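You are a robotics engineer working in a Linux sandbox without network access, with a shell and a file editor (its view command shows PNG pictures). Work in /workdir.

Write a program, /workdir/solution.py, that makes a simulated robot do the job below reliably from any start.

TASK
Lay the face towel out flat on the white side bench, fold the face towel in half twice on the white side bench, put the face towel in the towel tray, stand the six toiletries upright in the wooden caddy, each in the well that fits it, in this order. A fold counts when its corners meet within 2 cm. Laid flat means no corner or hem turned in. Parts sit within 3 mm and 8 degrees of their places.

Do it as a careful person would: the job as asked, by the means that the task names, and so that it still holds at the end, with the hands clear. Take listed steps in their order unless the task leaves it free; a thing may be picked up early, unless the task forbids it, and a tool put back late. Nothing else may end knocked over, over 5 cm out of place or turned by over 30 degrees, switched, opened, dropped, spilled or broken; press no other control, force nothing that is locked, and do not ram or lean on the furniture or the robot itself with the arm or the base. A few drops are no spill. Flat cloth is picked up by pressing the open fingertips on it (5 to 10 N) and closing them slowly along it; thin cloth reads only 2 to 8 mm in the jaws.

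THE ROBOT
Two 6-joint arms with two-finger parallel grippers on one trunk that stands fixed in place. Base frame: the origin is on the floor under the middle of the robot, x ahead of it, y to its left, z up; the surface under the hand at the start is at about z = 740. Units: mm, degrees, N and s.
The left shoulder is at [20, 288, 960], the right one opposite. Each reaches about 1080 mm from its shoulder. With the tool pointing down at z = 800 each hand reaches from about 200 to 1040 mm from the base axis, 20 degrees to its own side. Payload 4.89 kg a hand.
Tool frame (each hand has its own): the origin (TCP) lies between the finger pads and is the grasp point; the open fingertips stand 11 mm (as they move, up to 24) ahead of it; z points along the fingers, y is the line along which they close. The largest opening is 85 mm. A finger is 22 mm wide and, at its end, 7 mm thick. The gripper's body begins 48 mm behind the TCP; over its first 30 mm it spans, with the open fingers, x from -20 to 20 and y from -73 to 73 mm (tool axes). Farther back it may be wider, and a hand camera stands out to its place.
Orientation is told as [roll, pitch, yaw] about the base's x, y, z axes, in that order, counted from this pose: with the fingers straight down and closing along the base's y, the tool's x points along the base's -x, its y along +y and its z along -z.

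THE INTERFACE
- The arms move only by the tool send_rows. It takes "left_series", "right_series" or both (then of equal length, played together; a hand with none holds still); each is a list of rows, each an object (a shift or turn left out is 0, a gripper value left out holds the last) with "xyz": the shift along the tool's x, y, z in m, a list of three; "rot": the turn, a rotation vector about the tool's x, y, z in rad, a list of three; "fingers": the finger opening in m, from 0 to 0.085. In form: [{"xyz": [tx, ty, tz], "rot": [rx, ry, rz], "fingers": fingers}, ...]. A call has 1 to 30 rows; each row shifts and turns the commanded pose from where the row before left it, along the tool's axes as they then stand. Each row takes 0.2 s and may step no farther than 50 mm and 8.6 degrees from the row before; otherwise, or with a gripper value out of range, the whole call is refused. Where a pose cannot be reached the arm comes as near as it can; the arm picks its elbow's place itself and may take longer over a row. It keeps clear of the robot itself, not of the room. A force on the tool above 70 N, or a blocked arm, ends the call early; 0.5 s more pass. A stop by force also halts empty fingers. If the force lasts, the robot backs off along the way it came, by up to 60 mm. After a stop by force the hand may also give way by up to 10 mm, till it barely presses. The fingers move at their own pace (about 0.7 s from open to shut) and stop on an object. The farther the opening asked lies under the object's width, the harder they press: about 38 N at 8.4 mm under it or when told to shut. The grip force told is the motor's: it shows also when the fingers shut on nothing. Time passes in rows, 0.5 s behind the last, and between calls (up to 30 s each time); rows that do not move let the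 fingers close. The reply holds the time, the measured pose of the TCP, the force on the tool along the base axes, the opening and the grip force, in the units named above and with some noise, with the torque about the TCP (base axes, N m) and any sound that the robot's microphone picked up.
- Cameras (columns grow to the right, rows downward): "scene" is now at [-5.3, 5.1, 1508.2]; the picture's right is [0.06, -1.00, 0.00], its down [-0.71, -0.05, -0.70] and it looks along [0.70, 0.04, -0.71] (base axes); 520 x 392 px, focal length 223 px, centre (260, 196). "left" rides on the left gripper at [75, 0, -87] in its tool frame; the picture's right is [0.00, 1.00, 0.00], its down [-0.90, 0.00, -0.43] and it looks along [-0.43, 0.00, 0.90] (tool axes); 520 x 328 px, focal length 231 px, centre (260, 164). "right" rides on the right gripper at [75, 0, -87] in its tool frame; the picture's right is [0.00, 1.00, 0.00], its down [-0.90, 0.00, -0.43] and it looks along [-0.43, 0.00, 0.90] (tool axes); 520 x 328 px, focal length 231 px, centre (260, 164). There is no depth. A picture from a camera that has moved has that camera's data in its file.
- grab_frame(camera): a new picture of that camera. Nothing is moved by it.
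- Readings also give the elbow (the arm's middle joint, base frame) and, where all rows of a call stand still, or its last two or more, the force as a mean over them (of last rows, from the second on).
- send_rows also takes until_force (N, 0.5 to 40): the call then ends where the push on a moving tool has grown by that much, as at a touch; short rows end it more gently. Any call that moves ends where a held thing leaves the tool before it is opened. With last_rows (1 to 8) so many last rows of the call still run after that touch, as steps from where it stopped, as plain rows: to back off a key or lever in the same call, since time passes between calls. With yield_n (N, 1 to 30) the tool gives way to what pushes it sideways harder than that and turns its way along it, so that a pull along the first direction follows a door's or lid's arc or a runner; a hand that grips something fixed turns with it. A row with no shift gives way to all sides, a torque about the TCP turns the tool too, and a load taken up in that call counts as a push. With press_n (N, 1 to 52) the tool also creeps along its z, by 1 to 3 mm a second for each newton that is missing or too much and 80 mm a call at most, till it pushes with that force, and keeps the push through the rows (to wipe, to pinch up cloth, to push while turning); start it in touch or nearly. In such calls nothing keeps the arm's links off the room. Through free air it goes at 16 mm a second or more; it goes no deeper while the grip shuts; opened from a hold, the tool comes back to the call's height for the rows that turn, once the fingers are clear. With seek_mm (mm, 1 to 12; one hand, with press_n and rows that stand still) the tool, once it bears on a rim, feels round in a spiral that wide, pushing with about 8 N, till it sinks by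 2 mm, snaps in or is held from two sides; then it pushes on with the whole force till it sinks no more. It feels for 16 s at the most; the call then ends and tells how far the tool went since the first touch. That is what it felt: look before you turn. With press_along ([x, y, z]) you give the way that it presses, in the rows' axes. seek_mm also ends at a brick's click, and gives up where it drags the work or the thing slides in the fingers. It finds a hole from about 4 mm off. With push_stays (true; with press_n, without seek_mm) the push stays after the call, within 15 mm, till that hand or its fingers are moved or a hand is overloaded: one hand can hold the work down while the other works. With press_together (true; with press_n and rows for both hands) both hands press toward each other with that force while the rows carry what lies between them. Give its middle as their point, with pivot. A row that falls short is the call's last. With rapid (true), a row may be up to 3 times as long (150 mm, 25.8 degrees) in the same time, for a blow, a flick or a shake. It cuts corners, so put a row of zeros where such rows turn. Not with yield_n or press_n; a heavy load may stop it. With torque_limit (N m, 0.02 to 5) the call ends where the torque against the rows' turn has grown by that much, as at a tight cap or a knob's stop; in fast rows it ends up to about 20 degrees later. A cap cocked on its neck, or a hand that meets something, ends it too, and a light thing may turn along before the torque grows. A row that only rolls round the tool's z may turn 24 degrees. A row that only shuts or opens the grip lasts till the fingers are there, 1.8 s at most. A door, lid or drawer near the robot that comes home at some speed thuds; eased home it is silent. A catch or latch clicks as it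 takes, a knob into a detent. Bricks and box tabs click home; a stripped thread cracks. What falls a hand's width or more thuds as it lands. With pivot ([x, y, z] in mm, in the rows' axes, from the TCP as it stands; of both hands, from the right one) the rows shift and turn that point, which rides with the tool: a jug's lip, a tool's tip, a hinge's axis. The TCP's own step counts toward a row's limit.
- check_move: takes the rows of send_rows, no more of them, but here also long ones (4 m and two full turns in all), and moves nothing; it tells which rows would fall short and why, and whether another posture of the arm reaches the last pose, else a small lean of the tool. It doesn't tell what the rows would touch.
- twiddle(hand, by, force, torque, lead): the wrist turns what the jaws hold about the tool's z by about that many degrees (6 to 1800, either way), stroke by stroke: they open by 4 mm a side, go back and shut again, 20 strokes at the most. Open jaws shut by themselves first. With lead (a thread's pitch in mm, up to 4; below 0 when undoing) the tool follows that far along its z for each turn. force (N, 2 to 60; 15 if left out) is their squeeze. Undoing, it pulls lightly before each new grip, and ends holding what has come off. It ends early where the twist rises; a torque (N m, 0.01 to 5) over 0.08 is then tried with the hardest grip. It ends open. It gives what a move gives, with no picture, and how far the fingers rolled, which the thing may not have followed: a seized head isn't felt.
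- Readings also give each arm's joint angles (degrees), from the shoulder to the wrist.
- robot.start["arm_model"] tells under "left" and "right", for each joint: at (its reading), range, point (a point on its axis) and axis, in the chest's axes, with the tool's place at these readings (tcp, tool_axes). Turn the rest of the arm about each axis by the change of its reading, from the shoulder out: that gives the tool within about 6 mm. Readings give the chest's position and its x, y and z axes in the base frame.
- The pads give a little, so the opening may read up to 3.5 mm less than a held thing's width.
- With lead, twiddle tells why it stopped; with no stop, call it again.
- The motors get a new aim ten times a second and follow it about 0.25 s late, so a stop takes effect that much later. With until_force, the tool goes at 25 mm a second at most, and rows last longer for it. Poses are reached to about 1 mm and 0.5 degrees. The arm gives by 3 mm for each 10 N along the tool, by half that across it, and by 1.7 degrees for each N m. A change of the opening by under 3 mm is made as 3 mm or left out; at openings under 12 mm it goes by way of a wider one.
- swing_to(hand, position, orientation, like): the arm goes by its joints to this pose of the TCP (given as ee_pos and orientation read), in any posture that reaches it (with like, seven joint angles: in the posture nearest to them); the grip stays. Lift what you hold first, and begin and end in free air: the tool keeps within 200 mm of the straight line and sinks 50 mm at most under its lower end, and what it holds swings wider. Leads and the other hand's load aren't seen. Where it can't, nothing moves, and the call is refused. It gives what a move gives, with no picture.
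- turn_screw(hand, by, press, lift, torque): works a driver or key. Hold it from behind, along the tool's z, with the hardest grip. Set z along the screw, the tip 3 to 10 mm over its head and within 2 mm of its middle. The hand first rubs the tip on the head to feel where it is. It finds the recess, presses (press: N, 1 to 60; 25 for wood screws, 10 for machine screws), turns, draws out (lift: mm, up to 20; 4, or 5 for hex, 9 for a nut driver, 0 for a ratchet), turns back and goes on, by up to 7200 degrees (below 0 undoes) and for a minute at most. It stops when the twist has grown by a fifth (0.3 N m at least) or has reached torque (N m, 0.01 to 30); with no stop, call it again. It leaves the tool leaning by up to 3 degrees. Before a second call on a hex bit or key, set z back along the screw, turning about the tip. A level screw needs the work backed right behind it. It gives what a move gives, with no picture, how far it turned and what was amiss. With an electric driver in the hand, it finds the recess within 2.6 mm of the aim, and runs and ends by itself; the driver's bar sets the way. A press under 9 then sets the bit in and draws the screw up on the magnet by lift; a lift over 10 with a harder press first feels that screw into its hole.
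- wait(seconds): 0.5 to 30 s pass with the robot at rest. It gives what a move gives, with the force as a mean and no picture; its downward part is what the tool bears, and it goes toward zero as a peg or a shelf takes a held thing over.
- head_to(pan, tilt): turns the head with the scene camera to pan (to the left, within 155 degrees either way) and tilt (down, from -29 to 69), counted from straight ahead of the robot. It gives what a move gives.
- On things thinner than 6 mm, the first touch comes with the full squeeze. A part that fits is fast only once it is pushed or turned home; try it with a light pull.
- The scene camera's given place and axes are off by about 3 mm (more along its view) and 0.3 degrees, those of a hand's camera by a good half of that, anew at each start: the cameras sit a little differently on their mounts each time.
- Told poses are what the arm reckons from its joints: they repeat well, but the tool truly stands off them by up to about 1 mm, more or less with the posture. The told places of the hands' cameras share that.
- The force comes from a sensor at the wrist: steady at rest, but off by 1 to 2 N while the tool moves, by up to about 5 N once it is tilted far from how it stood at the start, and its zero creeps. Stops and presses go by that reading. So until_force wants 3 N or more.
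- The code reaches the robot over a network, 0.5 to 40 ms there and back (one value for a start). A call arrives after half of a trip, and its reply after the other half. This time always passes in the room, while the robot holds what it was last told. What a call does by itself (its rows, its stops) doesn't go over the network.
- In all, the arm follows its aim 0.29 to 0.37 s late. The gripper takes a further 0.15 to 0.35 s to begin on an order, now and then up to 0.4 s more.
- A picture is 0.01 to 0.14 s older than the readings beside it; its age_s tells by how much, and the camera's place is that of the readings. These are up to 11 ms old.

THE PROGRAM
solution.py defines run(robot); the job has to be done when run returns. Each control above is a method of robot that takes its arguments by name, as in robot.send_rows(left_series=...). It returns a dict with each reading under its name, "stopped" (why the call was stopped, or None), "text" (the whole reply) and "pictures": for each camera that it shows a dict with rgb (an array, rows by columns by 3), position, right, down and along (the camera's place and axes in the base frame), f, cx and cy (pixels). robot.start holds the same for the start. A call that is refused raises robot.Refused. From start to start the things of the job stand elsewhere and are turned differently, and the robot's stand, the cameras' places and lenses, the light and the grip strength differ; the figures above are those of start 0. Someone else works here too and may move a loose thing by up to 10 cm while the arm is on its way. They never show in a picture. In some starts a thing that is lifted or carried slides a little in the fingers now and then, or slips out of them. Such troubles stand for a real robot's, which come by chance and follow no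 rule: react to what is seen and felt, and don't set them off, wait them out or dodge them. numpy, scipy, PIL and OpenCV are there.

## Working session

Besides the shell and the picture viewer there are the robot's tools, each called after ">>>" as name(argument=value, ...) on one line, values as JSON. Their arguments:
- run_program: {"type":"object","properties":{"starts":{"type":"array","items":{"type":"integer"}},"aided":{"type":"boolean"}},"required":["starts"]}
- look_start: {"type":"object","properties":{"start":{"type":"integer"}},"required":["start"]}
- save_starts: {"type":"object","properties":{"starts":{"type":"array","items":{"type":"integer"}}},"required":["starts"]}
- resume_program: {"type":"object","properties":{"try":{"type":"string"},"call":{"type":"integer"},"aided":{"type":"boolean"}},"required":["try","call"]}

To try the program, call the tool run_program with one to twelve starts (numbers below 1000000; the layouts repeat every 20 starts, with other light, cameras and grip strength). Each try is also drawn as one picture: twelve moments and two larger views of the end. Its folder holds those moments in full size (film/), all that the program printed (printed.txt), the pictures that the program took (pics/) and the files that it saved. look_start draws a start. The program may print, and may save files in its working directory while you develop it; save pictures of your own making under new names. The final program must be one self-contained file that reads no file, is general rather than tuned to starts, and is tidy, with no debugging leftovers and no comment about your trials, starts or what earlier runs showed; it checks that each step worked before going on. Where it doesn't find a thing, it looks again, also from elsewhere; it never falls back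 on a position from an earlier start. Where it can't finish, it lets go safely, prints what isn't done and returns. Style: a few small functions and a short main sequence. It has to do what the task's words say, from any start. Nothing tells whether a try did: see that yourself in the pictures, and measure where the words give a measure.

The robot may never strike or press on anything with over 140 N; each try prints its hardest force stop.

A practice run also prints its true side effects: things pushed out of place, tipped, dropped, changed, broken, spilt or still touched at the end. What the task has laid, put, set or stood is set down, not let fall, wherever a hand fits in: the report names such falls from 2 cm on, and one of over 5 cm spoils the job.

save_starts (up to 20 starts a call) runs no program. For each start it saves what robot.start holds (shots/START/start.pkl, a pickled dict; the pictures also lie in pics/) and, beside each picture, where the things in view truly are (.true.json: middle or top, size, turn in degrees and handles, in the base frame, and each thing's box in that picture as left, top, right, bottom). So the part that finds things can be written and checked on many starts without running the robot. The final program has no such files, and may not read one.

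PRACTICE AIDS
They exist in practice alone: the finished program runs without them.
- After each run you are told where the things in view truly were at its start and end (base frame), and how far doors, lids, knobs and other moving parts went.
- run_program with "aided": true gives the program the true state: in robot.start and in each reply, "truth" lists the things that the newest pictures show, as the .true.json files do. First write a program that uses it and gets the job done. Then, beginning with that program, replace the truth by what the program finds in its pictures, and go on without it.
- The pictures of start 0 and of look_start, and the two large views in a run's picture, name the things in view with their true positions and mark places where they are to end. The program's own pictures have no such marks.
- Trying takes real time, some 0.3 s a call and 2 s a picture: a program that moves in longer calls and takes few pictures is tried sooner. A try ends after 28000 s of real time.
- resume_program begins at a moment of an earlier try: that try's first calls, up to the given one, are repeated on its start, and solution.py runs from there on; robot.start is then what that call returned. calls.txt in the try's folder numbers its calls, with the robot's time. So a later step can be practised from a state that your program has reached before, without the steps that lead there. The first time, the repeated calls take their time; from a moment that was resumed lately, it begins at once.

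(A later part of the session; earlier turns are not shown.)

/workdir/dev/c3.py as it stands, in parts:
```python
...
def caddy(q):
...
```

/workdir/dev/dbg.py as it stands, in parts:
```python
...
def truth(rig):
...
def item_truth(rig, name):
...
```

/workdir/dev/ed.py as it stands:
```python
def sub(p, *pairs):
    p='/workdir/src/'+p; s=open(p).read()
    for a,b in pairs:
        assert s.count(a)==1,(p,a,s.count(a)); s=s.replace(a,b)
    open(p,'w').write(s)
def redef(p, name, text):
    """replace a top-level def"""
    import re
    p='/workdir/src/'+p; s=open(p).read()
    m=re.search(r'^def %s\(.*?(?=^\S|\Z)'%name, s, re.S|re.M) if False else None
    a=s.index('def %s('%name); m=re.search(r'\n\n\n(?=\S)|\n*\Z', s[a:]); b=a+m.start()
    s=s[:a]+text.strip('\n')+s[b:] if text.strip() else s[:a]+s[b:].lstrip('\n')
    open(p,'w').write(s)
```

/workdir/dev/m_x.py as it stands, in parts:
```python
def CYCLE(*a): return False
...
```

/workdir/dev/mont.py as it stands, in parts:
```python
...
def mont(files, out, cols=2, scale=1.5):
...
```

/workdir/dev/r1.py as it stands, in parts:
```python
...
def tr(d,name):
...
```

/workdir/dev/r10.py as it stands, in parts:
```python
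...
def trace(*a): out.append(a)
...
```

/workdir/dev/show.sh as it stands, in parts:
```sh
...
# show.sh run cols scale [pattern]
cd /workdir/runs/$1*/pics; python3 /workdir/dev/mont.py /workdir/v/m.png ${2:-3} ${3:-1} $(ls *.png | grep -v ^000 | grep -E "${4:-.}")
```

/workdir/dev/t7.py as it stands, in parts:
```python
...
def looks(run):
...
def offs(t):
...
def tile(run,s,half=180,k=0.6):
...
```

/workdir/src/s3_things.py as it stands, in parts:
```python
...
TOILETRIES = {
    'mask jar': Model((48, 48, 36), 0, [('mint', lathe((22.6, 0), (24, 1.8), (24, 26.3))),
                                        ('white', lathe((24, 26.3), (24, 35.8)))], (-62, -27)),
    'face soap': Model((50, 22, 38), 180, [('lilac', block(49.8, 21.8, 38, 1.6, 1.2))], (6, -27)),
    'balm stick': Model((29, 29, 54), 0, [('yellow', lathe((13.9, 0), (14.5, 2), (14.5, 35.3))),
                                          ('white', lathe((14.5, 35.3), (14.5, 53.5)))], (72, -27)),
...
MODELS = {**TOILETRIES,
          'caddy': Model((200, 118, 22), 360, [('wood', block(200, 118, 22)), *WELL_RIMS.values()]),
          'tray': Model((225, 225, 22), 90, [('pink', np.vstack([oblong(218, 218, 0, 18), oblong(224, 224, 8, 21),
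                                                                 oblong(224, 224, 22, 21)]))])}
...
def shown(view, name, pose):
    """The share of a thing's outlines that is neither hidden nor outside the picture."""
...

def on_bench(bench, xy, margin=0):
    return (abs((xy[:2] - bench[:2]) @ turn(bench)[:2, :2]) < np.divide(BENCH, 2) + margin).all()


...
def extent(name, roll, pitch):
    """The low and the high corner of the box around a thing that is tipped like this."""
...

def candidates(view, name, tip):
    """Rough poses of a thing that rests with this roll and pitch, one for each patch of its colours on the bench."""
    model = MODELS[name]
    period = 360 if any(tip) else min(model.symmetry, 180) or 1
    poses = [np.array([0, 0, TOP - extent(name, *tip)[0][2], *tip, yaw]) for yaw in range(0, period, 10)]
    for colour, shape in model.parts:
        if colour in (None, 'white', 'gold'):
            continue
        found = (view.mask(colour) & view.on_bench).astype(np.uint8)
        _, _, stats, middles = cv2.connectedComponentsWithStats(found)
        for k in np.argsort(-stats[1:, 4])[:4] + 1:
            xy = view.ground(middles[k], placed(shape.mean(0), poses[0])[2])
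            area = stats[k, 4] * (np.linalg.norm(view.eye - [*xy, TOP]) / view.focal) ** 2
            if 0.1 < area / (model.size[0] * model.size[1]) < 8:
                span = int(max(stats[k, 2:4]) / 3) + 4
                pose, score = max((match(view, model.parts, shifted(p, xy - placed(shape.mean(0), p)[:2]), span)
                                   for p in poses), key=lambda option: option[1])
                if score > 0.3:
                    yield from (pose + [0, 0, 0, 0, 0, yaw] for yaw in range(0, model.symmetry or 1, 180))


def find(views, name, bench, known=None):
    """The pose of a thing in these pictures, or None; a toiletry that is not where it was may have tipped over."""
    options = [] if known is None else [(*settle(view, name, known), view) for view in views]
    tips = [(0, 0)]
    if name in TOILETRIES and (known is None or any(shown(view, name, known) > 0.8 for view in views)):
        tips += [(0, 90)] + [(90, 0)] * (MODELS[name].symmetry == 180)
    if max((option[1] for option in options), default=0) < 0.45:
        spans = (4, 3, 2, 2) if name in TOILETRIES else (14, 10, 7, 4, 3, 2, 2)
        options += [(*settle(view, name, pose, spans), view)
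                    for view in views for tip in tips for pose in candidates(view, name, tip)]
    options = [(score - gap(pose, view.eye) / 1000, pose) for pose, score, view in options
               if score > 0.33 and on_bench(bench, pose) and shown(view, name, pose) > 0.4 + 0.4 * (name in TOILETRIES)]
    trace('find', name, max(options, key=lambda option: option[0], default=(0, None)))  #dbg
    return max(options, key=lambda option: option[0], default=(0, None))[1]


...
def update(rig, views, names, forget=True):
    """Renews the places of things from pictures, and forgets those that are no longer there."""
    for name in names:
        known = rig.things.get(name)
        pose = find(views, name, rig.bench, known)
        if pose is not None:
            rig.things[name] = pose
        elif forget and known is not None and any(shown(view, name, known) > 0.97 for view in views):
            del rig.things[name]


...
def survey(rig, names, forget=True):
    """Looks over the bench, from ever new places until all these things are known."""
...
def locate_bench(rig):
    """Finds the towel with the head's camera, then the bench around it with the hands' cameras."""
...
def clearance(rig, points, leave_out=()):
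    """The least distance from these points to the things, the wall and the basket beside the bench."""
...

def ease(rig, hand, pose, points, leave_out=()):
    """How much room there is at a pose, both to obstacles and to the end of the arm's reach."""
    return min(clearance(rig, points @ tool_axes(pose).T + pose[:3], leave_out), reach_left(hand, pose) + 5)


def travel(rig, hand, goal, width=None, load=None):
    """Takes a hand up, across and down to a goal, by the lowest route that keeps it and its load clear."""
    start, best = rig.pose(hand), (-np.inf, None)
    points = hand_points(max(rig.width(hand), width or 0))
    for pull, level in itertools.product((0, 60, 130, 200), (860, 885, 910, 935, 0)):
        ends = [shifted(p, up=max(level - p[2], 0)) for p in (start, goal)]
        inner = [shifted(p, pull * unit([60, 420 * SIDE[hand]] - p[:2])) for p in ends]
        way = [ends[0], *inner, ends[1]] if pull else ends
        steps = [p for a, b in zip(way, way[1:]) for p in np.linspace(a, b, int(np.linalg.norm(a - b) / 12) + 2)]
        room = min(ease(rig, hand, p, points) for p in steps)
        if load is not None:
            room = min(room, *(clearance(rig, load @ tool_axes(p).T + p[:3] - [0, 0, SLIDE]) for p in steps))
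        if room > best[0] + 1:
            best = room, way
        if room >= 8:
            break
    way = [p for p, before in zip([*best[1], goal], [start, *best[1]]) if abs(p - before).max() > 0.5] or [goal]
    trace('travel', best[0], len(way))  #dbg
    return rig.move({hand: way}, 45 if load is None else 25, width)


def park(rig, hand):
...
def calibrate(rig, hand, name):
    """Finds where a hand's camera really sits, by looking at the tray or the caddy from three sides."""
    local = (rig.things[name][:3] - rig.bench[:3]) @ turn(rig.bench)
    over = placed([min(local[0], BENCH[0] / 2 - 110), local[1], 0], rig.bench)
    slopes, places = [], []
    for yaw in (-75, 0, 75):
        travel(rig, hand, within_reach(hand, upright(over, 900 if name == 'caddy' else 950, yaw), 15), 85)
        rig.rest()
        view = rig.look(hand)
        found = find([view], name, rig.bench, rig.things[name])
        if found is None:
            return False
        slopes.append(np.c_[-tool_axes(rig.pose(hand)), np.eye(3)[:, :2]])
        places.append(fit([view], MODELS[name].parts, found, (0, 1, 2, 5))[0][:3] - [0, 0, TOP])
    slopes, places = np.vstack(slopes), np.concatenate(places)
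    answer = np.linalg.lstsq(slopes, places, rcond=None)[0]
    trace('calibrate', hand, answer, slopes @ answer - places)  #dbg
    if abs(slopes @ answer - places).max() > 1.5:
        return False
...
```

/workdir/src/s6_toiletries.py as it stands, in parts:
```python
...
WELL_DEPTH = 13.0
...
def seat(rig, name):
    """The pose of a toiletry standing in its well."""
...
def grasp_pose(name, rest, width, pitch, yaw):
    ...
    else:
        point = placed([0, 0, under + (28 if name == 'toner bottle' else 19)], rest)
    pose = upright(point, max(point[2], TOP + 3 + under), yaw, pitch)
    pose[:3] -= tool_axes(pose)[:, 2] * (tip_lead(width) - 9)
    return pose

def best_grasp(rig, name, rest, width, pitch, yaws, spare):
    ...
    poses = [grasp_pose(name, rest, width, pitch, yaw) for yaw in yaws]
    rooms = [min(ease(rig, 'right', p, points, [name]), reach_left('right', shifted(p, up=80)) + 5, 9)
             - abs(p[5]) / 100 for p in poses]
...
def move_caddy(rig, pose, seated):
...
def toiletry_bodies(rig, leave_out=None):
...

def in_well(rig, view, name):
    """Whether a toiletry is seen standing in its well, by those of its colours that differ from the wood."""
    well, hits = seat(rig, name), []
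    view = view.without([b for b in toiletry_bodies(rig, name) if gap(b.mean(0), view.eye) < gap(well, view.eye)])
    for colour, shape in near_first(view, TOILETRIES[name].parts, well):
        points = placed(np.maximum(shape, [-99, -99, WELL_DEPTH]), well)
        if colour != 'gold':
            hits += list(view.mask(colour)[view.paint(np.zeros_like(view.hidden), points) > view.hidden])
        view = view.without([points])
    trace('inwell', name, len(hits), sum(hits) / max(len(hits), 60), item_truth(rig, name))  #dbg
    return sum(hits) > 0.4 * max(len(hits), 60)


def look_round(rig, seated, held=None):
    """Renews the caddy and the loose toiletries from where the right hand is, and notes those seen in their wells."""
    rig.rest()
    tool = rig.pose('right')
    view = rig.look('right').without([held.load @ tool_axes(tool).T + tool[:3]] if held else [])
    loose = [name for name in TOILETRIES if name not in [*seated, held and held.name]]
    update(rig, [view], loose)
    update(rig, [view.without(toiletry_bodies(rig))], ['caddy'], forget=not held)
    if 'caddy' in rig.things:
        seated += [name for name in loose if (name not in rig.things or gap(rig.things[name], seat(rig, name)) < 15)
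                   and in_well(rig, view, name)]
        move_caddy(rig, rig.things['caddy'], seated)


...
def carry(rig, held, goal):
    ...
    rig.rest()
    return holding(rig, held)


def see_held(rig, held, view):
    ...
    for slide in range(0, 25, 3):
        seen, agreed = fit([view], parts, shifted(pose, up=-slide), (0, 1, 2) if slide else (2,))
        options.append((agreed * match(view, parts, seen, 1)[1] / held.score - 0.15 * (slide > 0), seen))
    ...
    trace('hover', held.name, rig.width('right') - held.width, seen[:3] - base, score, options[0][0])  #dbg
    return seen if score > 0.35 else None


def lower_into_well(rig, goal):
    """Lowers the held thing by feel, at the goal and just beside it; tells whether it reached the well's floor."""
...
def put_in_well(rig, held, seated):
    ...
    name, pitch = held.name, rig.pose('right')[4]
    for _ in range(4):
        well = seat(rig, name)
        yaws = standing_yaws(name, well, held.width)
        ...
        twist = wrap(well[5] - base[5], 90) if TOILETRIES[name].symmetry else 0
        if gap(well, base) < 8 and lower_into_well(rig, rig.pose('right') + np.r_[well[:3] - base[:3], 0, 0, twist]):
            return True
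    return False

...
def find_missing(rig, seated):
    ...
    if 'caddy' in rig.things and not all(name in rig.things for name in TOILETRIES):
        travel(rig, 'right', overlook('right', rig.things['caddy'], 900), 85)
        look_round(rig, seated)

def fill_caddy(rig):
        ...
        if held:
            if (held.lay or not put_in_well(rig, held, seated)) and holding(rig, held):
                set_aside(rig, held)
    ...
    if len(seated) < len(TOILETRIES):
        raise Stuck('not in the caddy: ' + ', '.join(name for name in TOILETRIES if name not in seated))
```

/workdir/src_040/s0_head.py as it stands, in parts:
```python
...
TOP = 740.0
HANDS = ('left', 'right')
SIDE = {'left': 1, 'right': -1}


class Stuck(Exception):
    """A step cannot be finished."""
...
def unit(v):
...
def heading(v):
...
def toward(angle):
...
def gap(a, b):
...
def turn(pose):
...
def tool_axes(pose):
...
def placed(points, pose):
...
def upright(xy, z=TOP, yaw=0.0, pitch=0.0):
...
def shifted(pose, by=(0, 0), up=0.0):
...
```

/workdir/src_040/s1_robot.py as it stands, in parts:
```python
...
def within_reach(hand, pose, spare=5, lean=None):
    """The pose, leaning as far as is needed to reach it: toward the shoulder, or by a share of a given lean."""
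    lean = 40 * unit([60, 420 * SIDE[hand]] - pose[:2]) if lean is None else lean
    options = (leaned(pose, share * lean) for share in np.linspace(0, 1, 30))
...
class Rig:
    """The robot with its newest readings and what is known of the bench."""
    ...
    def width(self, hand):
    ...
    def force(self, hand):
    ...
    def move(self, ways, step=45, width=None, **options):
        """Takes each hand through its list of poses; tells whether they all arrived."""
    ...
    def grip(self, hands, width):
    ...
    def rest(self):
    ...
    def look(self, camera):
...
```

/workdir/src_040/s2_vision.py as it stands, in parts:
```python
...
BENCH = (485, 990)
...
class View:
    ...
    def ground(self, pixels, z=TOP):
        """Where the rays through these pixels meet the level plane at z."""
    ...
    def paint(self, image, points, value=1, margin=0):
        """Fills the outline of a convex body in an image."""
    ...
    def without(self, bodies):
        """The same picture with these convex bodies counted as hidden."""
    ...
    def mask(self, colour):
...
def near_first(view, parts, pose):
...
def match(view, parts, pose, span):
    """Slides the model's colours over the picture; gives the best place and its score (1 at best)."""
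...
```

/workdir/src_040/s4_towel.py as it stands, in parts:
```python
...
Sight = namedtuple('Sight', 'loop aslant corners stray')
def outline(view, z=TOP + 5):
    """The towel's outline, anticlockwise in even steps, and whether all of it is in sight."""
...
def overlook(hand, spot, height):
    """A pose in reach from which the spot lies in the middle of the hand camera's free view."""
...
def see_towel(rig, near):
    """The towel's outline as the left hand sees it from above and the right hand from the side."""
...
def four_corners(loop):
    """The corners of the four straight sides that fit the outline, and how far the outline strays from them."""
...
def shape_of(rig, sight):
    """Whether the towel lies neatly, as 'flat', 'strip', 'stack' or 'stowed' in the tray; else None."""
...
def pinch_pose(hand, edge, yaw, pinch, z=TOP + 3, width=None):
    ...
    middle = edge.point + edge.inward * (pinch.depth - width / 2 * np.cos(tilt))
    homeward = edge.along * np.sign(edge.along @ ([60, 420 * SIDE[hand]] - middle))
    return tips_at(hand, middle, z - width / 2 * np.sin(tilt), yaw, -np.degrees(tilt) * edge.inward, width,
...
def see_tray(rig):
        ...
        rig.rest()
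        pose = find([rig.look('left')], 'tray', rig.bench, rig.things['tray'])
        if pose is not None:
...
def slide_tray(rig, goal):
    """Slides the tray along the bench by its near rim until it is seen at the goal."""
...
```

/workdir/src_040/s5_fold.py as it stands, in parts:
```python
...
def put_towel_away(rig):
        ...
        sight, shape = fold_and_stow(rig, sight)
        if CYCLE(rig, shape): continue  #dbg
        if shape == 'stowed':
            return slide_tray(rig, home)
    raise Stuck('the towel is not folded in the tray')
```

```bash
cd /workdir; cp -r src src_041; cat > /tmp/e1.py <<'E'
import sys; sys.path.insert(0,'/workdir/dev')
from ed import *
sub('s0_head.py', ("SIDE = {'left': 1, 'right': -1}\n", "SIDE = {'left': 1, 'right': -1}\nSHOULDER = {hand: np.array([60.0, 420 * SIDE[hand], 960]) for hand in HANDS}\n"))
redef('s1_robot.py', 'reach_left', '''
def wrist_joint(hand, pose):
    """The heading of the arm's plane, and the place of the joint behind the wrist as seen from the shoulder."""
    along = tool_axes(pose)[:, 2]
    wrist = pose[:3] - 241.8 * along - SHOULDER[hand]
    swing = heading(wrist) + SIDE[hand] * np.degrees(np.arcsin(134 / max(gap(wrist, (0, 0)), 135)))
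    return swing, wrist + 100 * unit(np.cross([*toward(swing + 90), 0], along))


def wrist_points(hand, pose):
    """Points on the underside of that joint's housing, in the base frame."""
    swing, joint = wrist_joint(hand, pose)
    points = [(x, y * SIDE[hand], -np.sqrt(60 ** 2 - x ** 2)) for x in range(-60, 61, 24) for y in range(-40, 191, 23)]
    return placed(points, np.r_[SHOULDER[hand] + joint, 0, 0, swing])


def reach_left(hand, pose):
    """How much farther the arm could stretch at this pose; below 0 it is out of reach."""
    swing, joint = wrist_joint(hand, pose)
    return -100.0 if abs(swing - pose[5]) > 165 else 810 - np.hypot(joint[:2] @ toward(swing), joint[2])
''')
sub('s1_robot.py', ("unit([60, 420 * SIDE[hand]] - pose[:2])", "unit(SHOULDER[hand][:2] - pose[:2])"))
sub('s4_towel.py', ("([60, 420 * SIDE[hand]] - middle)", "(SHOULDER[hand][:2] - middle)"),
    ("find([rig.look('left')], 'tray', rig.bench, rig.things['tray'])", "find(rig, [rig.look('left')], 'tray')"))
sub('s3_things.py', ("unit([60, 420 * SIDE[hand]] - p[:2])", "unit(SHOULDER[hand][:2] - p[:2])"),
    ("find([view], name, rig.bench, rig.things[name])", "find(rig, [view], name)"),
    ("        pose = find(views, name, rig.bench, known)\n", "        pose = find(rig, views, name)\n"),
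    ("def find(views, name, bench, known=None):", "def find(rig, views, name):"),
    ("    options = [] if known is None else", "    known = rig.things.get(name)\n    options = [] if known is None else"),
    ("candidates(view, name, tip)]", "candidates(rig, view, name, tip)]"),
    ("               if score > 0.33 and on_bench(bench, pose) and shown(view, name, pose) > 0.4 + 0.4 * (name in TOILETRIES)]",
     "               if score > 0.33 and over(rig.bench, BENCH, pose)\n               and shown(view, name, pose) > (0.8 if name in TOILETRIES else 0.4)]"),
    ("    over = placed([min", "    spot = placed([min"), ("upright(over, 900", "upright(spot, 900"))
redef('s3_things.py', 'on_bench', '''
def over(pose, size, xy):
    """Whether a point lies over the oblong of this size at this pose."""
    return (abs((xy[:2] - pose[:2]) @ turn(pose)[:2, :2]) < np.divide(size[:2], 2)).all()
''')
redef('s3_things.py', 'candidates', '''
def support(rig, view, name, pixel):
    """The height of what a thing seen at this pixel rests on: the bench or, for a toiletry, perhaps the caddy."""
    size = MODELS['caddy'].size
    raised = name in TOILETRIES and 'caddy' in rig.things and over(
        rig.things['caddy'], size, view.ground(pixel, TOP + size[2] + MODELS[name].size[1] / 2))
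    return TOP + size[2] * raised


def candidates(rig, view, name, tip):
    """Rough poses of a thing that rests with this roll and pitch, one for each patch of its colours on the bench."""
    model = MODELS[name]
    yaws = range(0, 360 if any(tip) else min(model.symmetry, 180) or 1, 10)
    for colour, shape in model.parts:
        if colour in (None, 'white', 'gold'):
            continue
        found = (view.mask(colour) & view.on_bench).astype(np.uint8)
        _, _, stats, middles = cv2.connectedComponentsWithStats(found)
        for k in np.argsort(-stats[1:, 4])[:4] + 1:
            z = support(rig, view, name, middles[k]) - extent(name, *tip)[0][2]
            poses = [np.array([0, 0, z, *tip, yaw]) for yaw in yaws]
            xy = view.ground(middles[k], placed(shape.mean(0), poses[0])[2])
            area = stats[k, 4] * (np.linalg.norm(view.eye - [*xy, TOP]) / view.focal) ** 2
            if 0.1 < area / (model.size[0] * model.size[1]) < 8:
                span = int(max(stats[k, 2:4]) / 3) + 4
                pose, score = max((match(view, model.parts, shifted(p, xy - placed(shape.mean(0), p)[:2]), span)
                                   for p in poses), key=lambda option: option[1])
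                if score > 0.3:
                    yield from (pose + [0, 0, 0, 0, 0, yaw] for yaw in range(0, model.symmetry or 1, 180))
''')
redef('s3_things.py', 'ease', '''
def ease(rig, hand, pose, points, leave_out=()):
    """How much room there is at a pose, both to obstacles and to the end of the arm's reach."""
    wrist = wrist_points(hand, pose)
    return min(clearance(rig, np.vstack([points @ tool_axes(pose).T + pose[:3], wrist]), leave_out),
               wrist[:, 2].min() - TOP, reach_left(hand, pose) + 5)
''')
F='s6_toiletries.py'
sub(F, ("    pose = upright(point, max(point[2], TOP + 3 + under), yaw, pitch)\n",
        "    floor = rest[2] + extent(name, *rest[3:5])[0][2]\n    pose = upright(point, max(point[2], floor + 3 + under), yaw, pitch)\n"))
redef(F, 'in_well', '''
def in_well(rig, view, name):
    """Whether a toiletry is seen standing on its well's floor, by those of its colours that differ from the wood."""
    well, shares = seat(rig, name), []
    clear = view.without([b for b in toiletry_bodies(rig, name) if gap(b.mean(0), view.eye) < gap(well, view.eye)])
    for rise in (0, WELL_DEPTH):
        view, hits = clear, []
        for colour, shape in near_first(view, TOILETRIES[name].parts, well):
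            points = placed(np.maximum(shape + [0, 0, rise], [-99, -99, WELL_DEPTH]), well)
            if colour != 'gold':
                hits += list(view.mask(colour)[view.paint(np.zeros_like(view.hidden), points) > view.hidden])
            view = view.without([points])
        shares.append(sum(hits) / max(len(hits), 60))
    trace('inwell', name, len(hits), shares, item_truth(rig, name))  #dbg
    return shares[0] > max(0.4, shares[1] + 0.03)
''')
redef(F, 'look_round', '''
def look_round(rig, seated, held=None):
    """Notes the toiletries that are seen in their wells, and renews the loose ones and the caddy."""
    rig.rest()
    tool = rig.pose('right')
    view = rig.look('right').without([held.load @ tool_axes(tool).T + tool[:3]] if held else [])
    seated += [name for name in TOILETRIES if name in rig.things and name not in seated
               and gap(rig.things[name], seat(rig, name)) < 15 and in_well(rig, view, name)]
    update(rig, [view], [name for name in TOILETRIES if name not in [*seated, held and held.name]])
    update(rig, [view.without(toiletry_bodies(rig))], ['caddy'], forget=not held)
    if 'caddy' in rig.things:
        move_caddy(rig, rig.things['caddy'], seated)
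''')
redef(F, 'holding', '''
def holding(rig):
    return rig.width('right') > 8
''')
sub(F, ("    return holding(rig, held)\n", "    return holding(rig)\n"), ("and holding(rig, held):", "and holding(rig):"),
   ("(0, 1, 2) if slide else (2,))", "(2,))"),
   ("    return seen if score > 0.35 else None", "    return seen if score > 0.35 and abs(rig.width('right') - held.width) < 2 else None"))
redef(F, 'lower_into_well', '''
def lower_into_well(rig, held, goal, bearing):
    """Lowers the held thing by feel, at the goal and just beside it; tells whether it reached the well's floor."""
    for aside in ([0, 0], *(1.1 * toward(goal[5] + bearing + angle) for angle in (0, 180, 90, 270))):
        aim = shifted(goal, aside)
        for _ in range(2):
            rig.move({'right': [shifted(aim, up=WELL_DEPTH + 4)]}, step=5, until_force=5)
            if gap(rig.pose('right'), aim) < 0.5:
                break
        rig.move({'right': [shifted(aim, up=-1.5)]}, step=2.5, until_force=4)
        trace('lowered', aside, rig.pose('right')[:3] - aim[:3], rig.force('right'))  #dbg
        if abs(rig.width('right') - held.width) > 2:
            break
        if rig.pose('right')[2] < goal[2] + 5:
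            return True
    return False
''')
sub(F, ("    for _ in range(4):\n        well = seat(rig, name)", "    for attempt in range(4):\n        well = seat(rig, name)"),
 ("""        if gap(well, base) < 8 and lower_into_well(rig, rig.pose('right') + np.r_[well[:3] - base[:3], 0, 0, twist]):
            return True
""", """        goal = rig.pose('right') + np.r_[well[:3] - base[:3], 0, 0, twist]
        if gap(well, base) < 8 and lower_into_well(rig, held, goal, 45 * attempt):
            rig.things[name] = well
            return True
"""),
 ("""        travel(rig, 'right', overlook('right', rig.things['caddy'], 900), 85)
""", """        rig.things.update({name: seat(rig, name) for name in TOILETRIES if name not in rig.things})
        travel(rig, 'right', overlook('right', rig.things['caddy'], 900), 85)
"""))
E
python3 /tmp/e1.py; cat dev/r10.py; grep -n "on_bench\|420" src/*.py
```

```text
from r1 import *
INV={'face oil':'face oil bottle','face soap':'wrapped face soap'}
out=[]
def trace(*a): out.append(a)
import lib; lib.trace=trace; lib.item_truth=lambda *a:None
import collections; R=collections.defaultdict(list)
for r in sorted(glob.glob('/workdir/runs/040*')):
    run=r.split('/')[-1]
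    for n in range(9,len(glob.glob(r+'/look_*')),3):
        v=look(run,n)
        if not v.calibrated or 'caddy' not in v.d['things'] or (v.d['last']['right_gripper_width']<60 and v.d['last']['right_grip_force']>5): continue
        rig=Rig.__new__(Rig); rig.things=dict(v.d['things'])
        for name in TOILETRIES:
            t=tr(v.d,INV.get(name,name)); st=seat(rig,name)
            if shown(v,name,st)<0.7: continue
            inside=t is not None and gap(t['centre'],st)<8
            in_well(rig,v,name); a=out[-1]; R[name,inside].append(a[3]); (inside and a[3]<0.5 or not inside and a[3]>0.3) and print(run,n,name,inside,np.round(a[2:4],2).tolist())
for k,x in sorted(R.items()): print(k,len(x),np.percentile(x,[0,10,50,90,100]).round(2).tolist())
src/s0_head.py:19:SHOULDER = {hand: np.array([60.0, 420 * SIDE[hand], 960]) for hand in HANDS}
src/s2_vision.py:25:        self.on_bench = self.bench_mask(bench)
src/s2_vision.py:27:        sample = self.tone[pale & self.on_bench] if (pale & self.on_bench).sum() > 500 else self.tone[pale]
src/s3_things.py:83:        found = (view.mask(colour) & view.on_bench).astype(np.uint8)
```

```bash
cd /workdir/dev; cat > r10.py <<'E'
from r1 import *
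INV={'face oil':'face oil bottle','face soap':'wrapped face soap'}
out=[]
def trace(*a): out.append(a)
import lib; lib.trace=trace; lib.item_truth=lambda *a:None
import collections; R=collections.defaultdict(list)
for r in sorted(glob.glob('/workdir/runs/04[01]*')):
    run=r.split('/')[-1]; name=None; ok=False
    for l in open(r+'/log.txt'):
        w=l.split()
        if w[1]=='hover': name=' '.join(w[2:4])
        if w[1]=='lowered': ok=float(w[3].split(',')[2][:-1])<5
        if w[1]=='look' and ok:
            ok=False; v=look(run,int(w[2]))
            rig=Rig.__new__(Rig); rig.things=dict(v.d['things'])
            t=tr(v.d,INV.get(name,name)); res=in_well(rig,v,name); a=out[-1]
            R[name].append('%.2f/%.2f%s'%(*a[3],'' if res else '!')+('' if t and t['tilt']<3 and abs(t['centre'][2]-749-TOILETRIES[name].size[2]/2)<2 else str(t and (t['centre'],t['tilt']))))
for k,x in sorted(R.items()): print(k,*x)
E
python3 r10.py
```

```text
balm stick 0.86/0.69 0.83/0.67 0.85/0.69 0.85/0.67 0.85/0.68 0.67/0.54 0.64/0.53 0.64/0.53 0.67/0.56 0.68/0.58 0.97/0.88 0.88/0.71 0.88/0.89! 0.86/0.71 0.91/0.87 0.91/0.72
face oil 0.41/0.35 0.86/0.72 0.55/0.46 0.96/0.80 0.55/0.45 0.67/0.55 0.67/0.58
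face soap 0.97/0.98! 0.98/0.98! 0.98/0.98! 0.98/0.98! 0.98/0.98! 0.98/0.98! 0.98/0.98! 0.98/0.97! 0.98/0.98! 0.99/0.99! 0.98/0.98! 0.99/0.99! 0.99/0.98! 0.99/0.97! 0.99/0.98! 0.99/0.98! 0.97/0.97! 0.97/0.96! 0.96/0.96! 0.98/0.96! 0.98/0.96! 0.99/0.98! 0.98/0.97! 0.98/0.97! 0.98/0.98! 0.99/0.98! 0.98/0.97! 0.99/0.98! 0.98/0.97! 0.99/0.98! 0.98/0.98! 0.98/0.97! 0.99/0.98! 0.99/0.98! 0.98/0.97! 0.99/0.98! 0.98/0.97! 0.99/0.98! 0.99/0.98! 0.99/0.98! 0.98/0.97! 0.98/0.97! 0.97/0.98! 0.98/0.98! 0.97/0.98! 0.98/0.98! 0.99/0.99! 0.98/0.98! 0.97/0.97! 0.99/0.98! 0.98/0.98! 0.97/0.98! 0.98/0.98! 0.99/0.98! 0.98/0.98! 0.98/0.98! 0.98/0.98! 0.98/0.98! 0.98/0.98! 0.97/0.97! 0.97/0.97! 0.92/0.78 0.94/0.79 0.93/0.78 0.93/0.80 0.94/0.79
mask brush 0.81/0.64 0.78/0.60 0.77/0.64 0.84/0.63 0.76/0.63 0.75/0.62 0.79/0.61 0.83/0.63 0.81/0.62 0.77/0.63 0.77/0.63 0.80/0.61 0.70/0.64 0.69/0.65 0.94/0.72 0.96/0.70 0.96/0.68 0.95/0.67 0.95/0.71 0.96/0.69 0.95/0.66 0.85/0.51 0.87/0.52 0.89/0.59 0.87/0.58 0.86/0.56
mask jar 0.97/0.79 0.97/0.85 0.96/0.59 0.90/0.69 0.94/0.82 0.89/0.75 0.94/0.74 0.97/0.69 0.94/0.79 0.95/0.81 0.93/0.84
toner bottle 0.94/0.80 0.67/0.54 0.86/0.76 0.97/0.86 0.98/0.87 0.91/0.80 0.72/0.60 0.58/0.45 0.60/0.49 0.81/0.70 0.98/0.85 0.57/0.44 0.91/0.73 0.83/0.66 0.95/0.82 0.91/0.74 0.75/0.66
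```

```bash
cd /workdir; cat > /tmp/e2.py <<'E'
import sys; sys.path.insert(0,'/workdir/dev')
from ed import *
sub('s6_toiletries.py', ("shares[0] > max(0.4, shares[1] + 0.03)", "shares[0] > max(0.37, shares[1] - 0.03)"))
E
python3 /tmp/e2.py; grep -h "home\|stowed" runs/039*/log.txt | head -20; for r in runs/039*; do grep -B3 "stage home" $r/log.txt | head -4 | cut -c1-200; done; sed -n 1,60p dev/t7.py
```

```text
275/583 stage stowed draw_into_tray True
568/1358 stage stowed draw_into_tray True
589/1388 stage home home
285/614 stage stowed draw_into_tray True
833/2099 stage stowed draw_into_tray True
853/2124 stage home home
477/1152 stage stowed draw_into_tray True
497/1186 stage home home
475/1161 stage stowed draw_into_tray True
497/1198 stage home home
335/718 stage stowed draw_into_tray True
693/1679 stage stowed draw_into_tray True
715/1710 stage home home
289/615 stage stowed draw_into_tray True
627/1535 stage stowed draw_into_tray True
648/1565 stage home home
589/1388 find toner bottle [0.25,[735,-397,740,0.00,0.00,0.00]]
589/1388 find caddy [0.34,[968,-465,740,0.00,0.00,3.8]]
589/1388 find tray [0.34,[846,268,740,0.00,0.00,2.2]]
589/1388 stage home home
853/2124 find toner bottle [0.48,[689,-228,740,0.00,0.00,0.00]]
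853/2124 find caddy [0.59,[826,-229,740,0.00,0.00,270]]
853/2124 find tray [0.42,[726,355,740,0.00,0.00,71.0]]
853/2124 stage home home
497/1186 find toner bottle [0.14,[626,-197,740,0.00,0.00,0.00]]
497/1186 find caddy [0.49,[869,-303,740,0.00,0.00,94.8]]
497/1186 find tray [0.38,[778,371,740,0.00,0.00,83.0]]
497/1186 stage home home
497/1198 find toner bottle [0.32,[643,-313,740,0.00,0.00,0.00]]
497/1198 find caddy [0.65,[878,-320,740,0.00,0.00,39.9]]
497/1198 find tray [0.44,[715,237,740,0.00,0.00,17.5]]
497/1198 stage home home
715/1710 find toner bottle [0.61,[594,-218,740,0.00,0.00,0.00]]
715/1710 find caddy [0.40,[846,-321,740,0.00,0.00,31.9]]
715/1710 find tray [0.42,[721,373,740,0.00,0.00,11.6]]
715/1710 stage home home
648/1564 find toner bottle [0.43,[581,-324,740,0.00,0.00,0.00]]
648/1564 find caddy [0.62,[764,-311,740,0.00,0.00,166]]
648/1565 find tray [0.43,[667,277,740,0.00,0.00,11.1]]
648/1565 stage home home
from lib import *
def looks(run):
    out=[]; n=None; cur=None; pin=[]; edge=[]
    for l in open(f'/workdir/runs/{run}/log.txt'):
        w=l.split()
        if w[1]=='look': n=int(w[2])
        if w[1]=='towel': cur=dict(n=n,t=eval(w[3]) if w[3]!='None' else None,clock=w[0],shape='')
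        if w[1]=='shape': cur['shape']=' '.join(w[2:4])
        if w[1]=='stage': cur.update(stage=w[2],step=w[3],pin=pin,edge=edge); out.append(cur); pin=[]; edge=[]
        if w[1]=='pinched': pin.append((w[2][0],float(w[3]),eval(w[4])))
        if w[1]=='edge': edge.append(w[3] if w[2]!='0' else 'x')
    return out
def offs(t):
    C=np.array(t[0]); o=np.argsort(C[:,2])
    if t[1]>0.4:
        L=C[np.argsort(-C[:,1])]; return ('L%s R%s'%tuple((p[np.argmax(p[:,2])]-p[np.argmin(p[:,2])])[:2].tolist() for p in (L[:2],L[2:]))).replace(', ',',')
    return '%s spread %.0f'%(str((C[o[1:]]-C[o[0]])[:,:2].tolist()).replace(' ',''),max(gap(a,b) for a in C for b in C))
def tile(run,s,half=180,k=0.6):
    v=look(run,s['n']); loop,_=outline(v); c=loop.mean(0)
    im,to=topdown(v,c,half,k,745); im=np.clip((im/255.)**0.8*1.15*255,0,255).astype(np.uint8)
    if s['t']:
        for i,c in enumerate(s['t'][0]): cv2.circle(im,to(c),1,(0,0,255),-1)
    cv2.putText(im,run[9:]+' %s %s'%(s['t'] and s['t'][1],s['stage']),(2,12),0,.42,(255,0,0)); return im
if __name__=='__main__':
  ims=[]; cols=int(sys.argv[1]); runs=[r.split('/')[-1] for a in sys.argv[2:] for r in sorted(glob.glob('/workdir/runs/'+a))]
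  for run in runs:
    S=looks(run); print(run[9:],' '.join('%s%s%s'%(s['t'] and s['t'][1],'' if s['stage']=='None' else s['stage'][:3],'!'*any(p[1]<1.5 for p in s['pin'])) for s in S)[:300])
    for s in [s for s in S if s['step']!='0'][:16]:
        print('  ',s['step'][-5:],s['stage'],s['shape'],'w',','.join(str(p[1]) for p in s['pin']),s['t'] and offs(s['t']))
    if cols:
        row=[tile(run,s) for s in S[-cols:]]; ims+=row+[np.zeros_like(row[0])]*(cols-len(row))
  if cols: mont(ims,'/workdir/v/m.png',cols*max(1,8//cols),1)
```

```bash
cd /workdir/dev; cat > /tmp/a.py <<'E'
import sys; sys.path.insert(0,'/workdir/dev')
from t7 import *
import lib
lib.trace=lambda *a: print(*a) if a[0]=='shape' else None
ims=[]
for r in sorted(glob.glob('/workdir/runs/039*')):
    run=r.split('/')[-1]; s=looks(run)[-1]; v=look(run,s['n']); loop,_=outline(v)
    rig=Rig.__new__(Rig); rig.things=dict(v.d['things']); rig.bench=v.d['bench']
    print(run, shape_of(rig,Sight(loop,loop,*four_corners(loop))), offs(s['t']), rig.things['tray']); ims.append(tile(run,s,180,0.8))
mont(ims,'/workdir/v/m.png',6,1)
E
python3 /tmp/a.py
```

```text
shape [158.7 159.3 153.7 161.8] 3.136646052007062 1.0
039_start10 stowed [[8,-1],[6,-3],[-3,3]] spread 12 [844.2 268.2 740.    0.    0.    2.2]
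shape [155.1 161.8 158.7 157.5] 4.012676626476022 1.0
039_start13 stowed [[6,1],[1,-2],[2,4]] spread 6 [726.  354.7 740.    0.    0.   71. ]
shape [158.9 162.4 157.2 165.1] 4.332307906165226 1.0
039_start15 stowed [[-2,1],[3,-2],[7,5]] spread 10 [776.1 371.3 740.    0.    0.   83.2]
shape [154.1 161.  156.1 163. ] 3.086513147298285 1.0
039_start16 stowed [[-5,0],[2,-1],[0,3]] spread 7 [715.8 237.2 740.    0.    0.   17.6]
shape [152.8 161.6 155.6 161.5] 3.0754563017265983 1.0
039_start6 stowed [[5,0],[6,0],[5,5]] spread 7 [720.9 373.5 740.    0.    0.   11.5]
shape [155.7 163.9 156.5 159.9] 4.275226282329614 1.0
039_start7 stowed [[-5,-2],[-7,-5],[-1,2]] spread 9 [667.1 276.7 740.    0.    0.   11.1]
```

View /workdir/v/m.png

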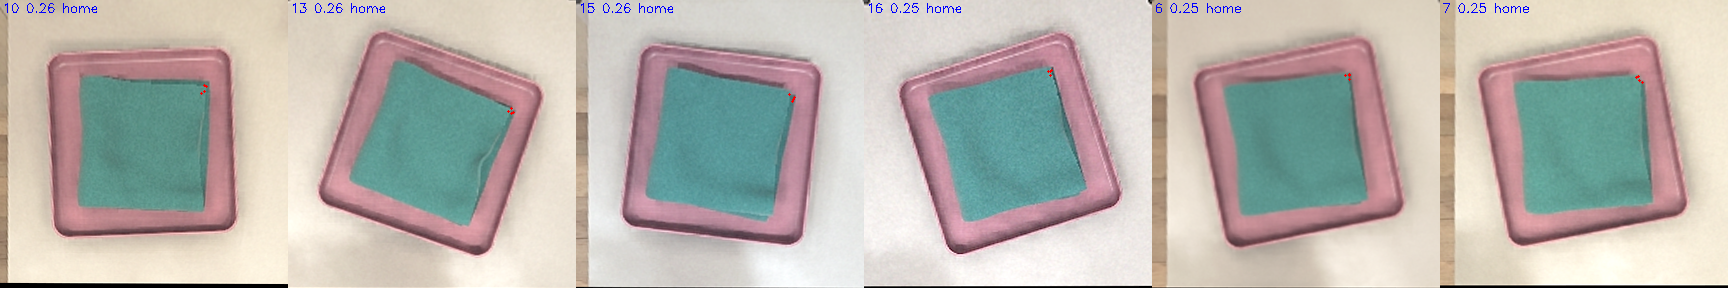

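```bash
cd /workdir; cat > src/s9_main.py <<'E'
# ---------------------------------------------------------------- the job

def take_stock(rig):
    """Finds the bench and the things on it."""
    locate_bench(rig)
    survey(rig, list(MODELS))
    if 'tray' not in rig.things:
        raise Stuck('the tray is nowhere to be seen')
    calibrate(rig, 'left', 'tray')


def hands_clear(rig):
    """Sets down by feel whatever a hand still holds, and takes both hands away."""
    for hand in HANDS:
        if rig.now[hand + '_grip_force'] > 5:
            rig.move({hand: [shifted(rig.pose(hand), up=TOP + 20 - rig.pose(hand)[2])]}, step=5, until_force=4)
            rig.grip([hand], rig.width(hand) + 14)
    for hand in HANDS:
        rig.move({hand: [shifted(rig.pose(hand), up=max(890 - rig.pose(hand)[2], 0))]})
        park(rig, hand)


def run(robot):
    rig = Rig(robot)
    steps = [(take_stock, 'find the things'),
             (put_towel_away, 'lay the towel flat, fold it twice and put it in the tray'),
             (fill_caddy, 'stand the toiletries in the caddy')]
    try:
        while steps:
            steps[0][0](rig)
            steps.pop(0)
    except (Stuck, robot.Refused) as reason:
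        print(f'Stopped, as {reason}. Not done:', '; '.join(words for _, words in steps))
    hands_clear(rig)
    rig.look('scene'); trace('END', truth(rig))  #dbg
E
cat > /tmp/e3.py <<'E'
import sys; sys.path.insert(0,'/workdir/dev')
from ed import *
sub('s5_fold.py', ("""        if CYCLE(rig, shape): continue  #dbg
        if shape == 'stowed':
            return slide_tray(rig, home)
""", """        if shape == 'stowed':
            slide_tray(rig, home)
            sight = see_towel(rig, home[:2])
            trace('stage', shape_of(rig, sight), 'home')  #dbg
            if shape_of(rig, sight) == 'stowed':
                return
"""))
sub('s6_toiletries.py', ("raise Stuck('not in the caddy: ' + ", "raise Stuck('these are not in their wells: ' + "))
E
python3 /tmp/e3.py; dev/build.sh; python3 - <<'E'
import sys; sys.path.insert(0,'/workdir/dev')
import os; os.chdir('/workdir/dev')
E
cd dev; time python3 q6.py | tail -22
```

```text
1555 solution.py
0 2s jar 7 w48 p-16 | soap 7 w22 p8 | balm 9 w29 p0 | oil 9 w28 p0 | brus 8 w22 p-8 | tone 6 w36 p-16
1 2s jar 9 w48 p0 | soap 8 w22 p0 | balm 7 w29 p16 | oil 8 w28 p0 | brus 9 w22 p0 | tone 6 w36 p-24
2 2s jar 9 w48 p0 | soap 9 w22 p0 | balm 9 w29 p0 | oil 8 w28 p0 | brus 8 w22 p-8 | tone 8 w36 p0
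3 2s jar 8 w48 p0 | soap 8 w22 p0 | balm 9 w29 p0 | oil 8 w28 p0 | brus 9 w22 p0 | tone 7 w36 p-16
4 2s jar 9 w48 p0 | soap 8 w22 p0 | balm 8 w29 p0 | oil 9 w28 p0 | brus 8 w22 p0 | tone 7 w36 p-16
5 2s jar 9 w48 p0 | soap 7 w22 p-8 | balm 7 w29 p-8 | oil 8 w28 p0 | brus 8 w22 p-8 | tone 8 w36 p-8
6 2s jar 9 w48 p0 | soap 9 w22 p0 | balm 9 w29 p0 | oil 9 w28 p0 | brus 8 w22 p-8 | tone 8 w36 p-8
7 2s jar 9 w48 p0 | soap 9 w22 p0 | balm 9 w29 p0 | oil 7 w28 p-8 | brus 8 w22 p-8 | tone 8 w36 p0
8 4s jar 9 w48 p0 | balm 7 w29 p-16 | brus 8 w22 p-8 | tone 9 w36 p0 | soap 8 w22 p0 | oil 9 w28 p0
9 2s jar 8 w48 p-8 | soap 7 w22 p-8 | balm 9 w29 p0 | oil 9 w28 p0 | brus 8 w22 p0 | tone 6 w36 p0
10 2s jar 7 w48 p-16 | soap 8 w22 p-8 | balm 6 w29 p-24 | oil 7 w28 p-8 | brus 7 w22 p-16 | tone 8 w36 p-8
11 2s jar 9 w48 p0 | soap 8 w22 p0 | balm 9 w29 p0 | oil 9 w28 p0 | brus 8 w22 p0 | tone 5 w36 p-8
12 2s jar 9 w48 p0 | soap 8 w22 p0 | balm 8 w29 p0 | oil 9 w28 p0 | brus 8 w22 p0 | tone 7 w36 p8
13 2s jar 9 w48 p0 | soap 8 w22 p0 | balm 9 w29 p0 | oil 9 w28 p0 | brus 7 w22 p-8 | tone 8 w36 p0
14 2s jar 9 w48 p0 | soap 8 w22 p0 | balm 9 w29 p0 | oil 8 w28 p0 | brus 8 w22 p0 | tone 6 w36 p0
15 2s jar 9 w48 p0 | soap 6 w22 p-16 | balm 9 w29 p0 | oil 8 w28 p0 | brus 8 w22 p0 | tone 7 w36 p-8
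16 4s jar 9 w48 p0 | balm 8 w29 p-8 | brus 9 w22 p0 | soap 9 w22 p0 | oil 9 w28 p0 | tone 7 w36 p-16
17 2s jar 7 w48 p-16 | soap 8 w22 p0 | balm 9 w29 p0 | brus 9 w22 p0 | tone 6 w36 p-24 | oil 8 w28 p0
18 2s jar 9 w48 p0 | soap 8 w22 p0 | balm 8 w29 p0 | oil 9 w28 p0 | brus 8 w22 p0 | tone 7 w36 p0
19 2s jar 9 w48 p0 | soap 8 w22 p0 | balm 9 w29 p0 | oil 9 w28 p0 | brus 7 w22 p-8 | tone 8 w36 p0
real	0m41.528s
user	0m41.677s
sys	0m0.044s
```

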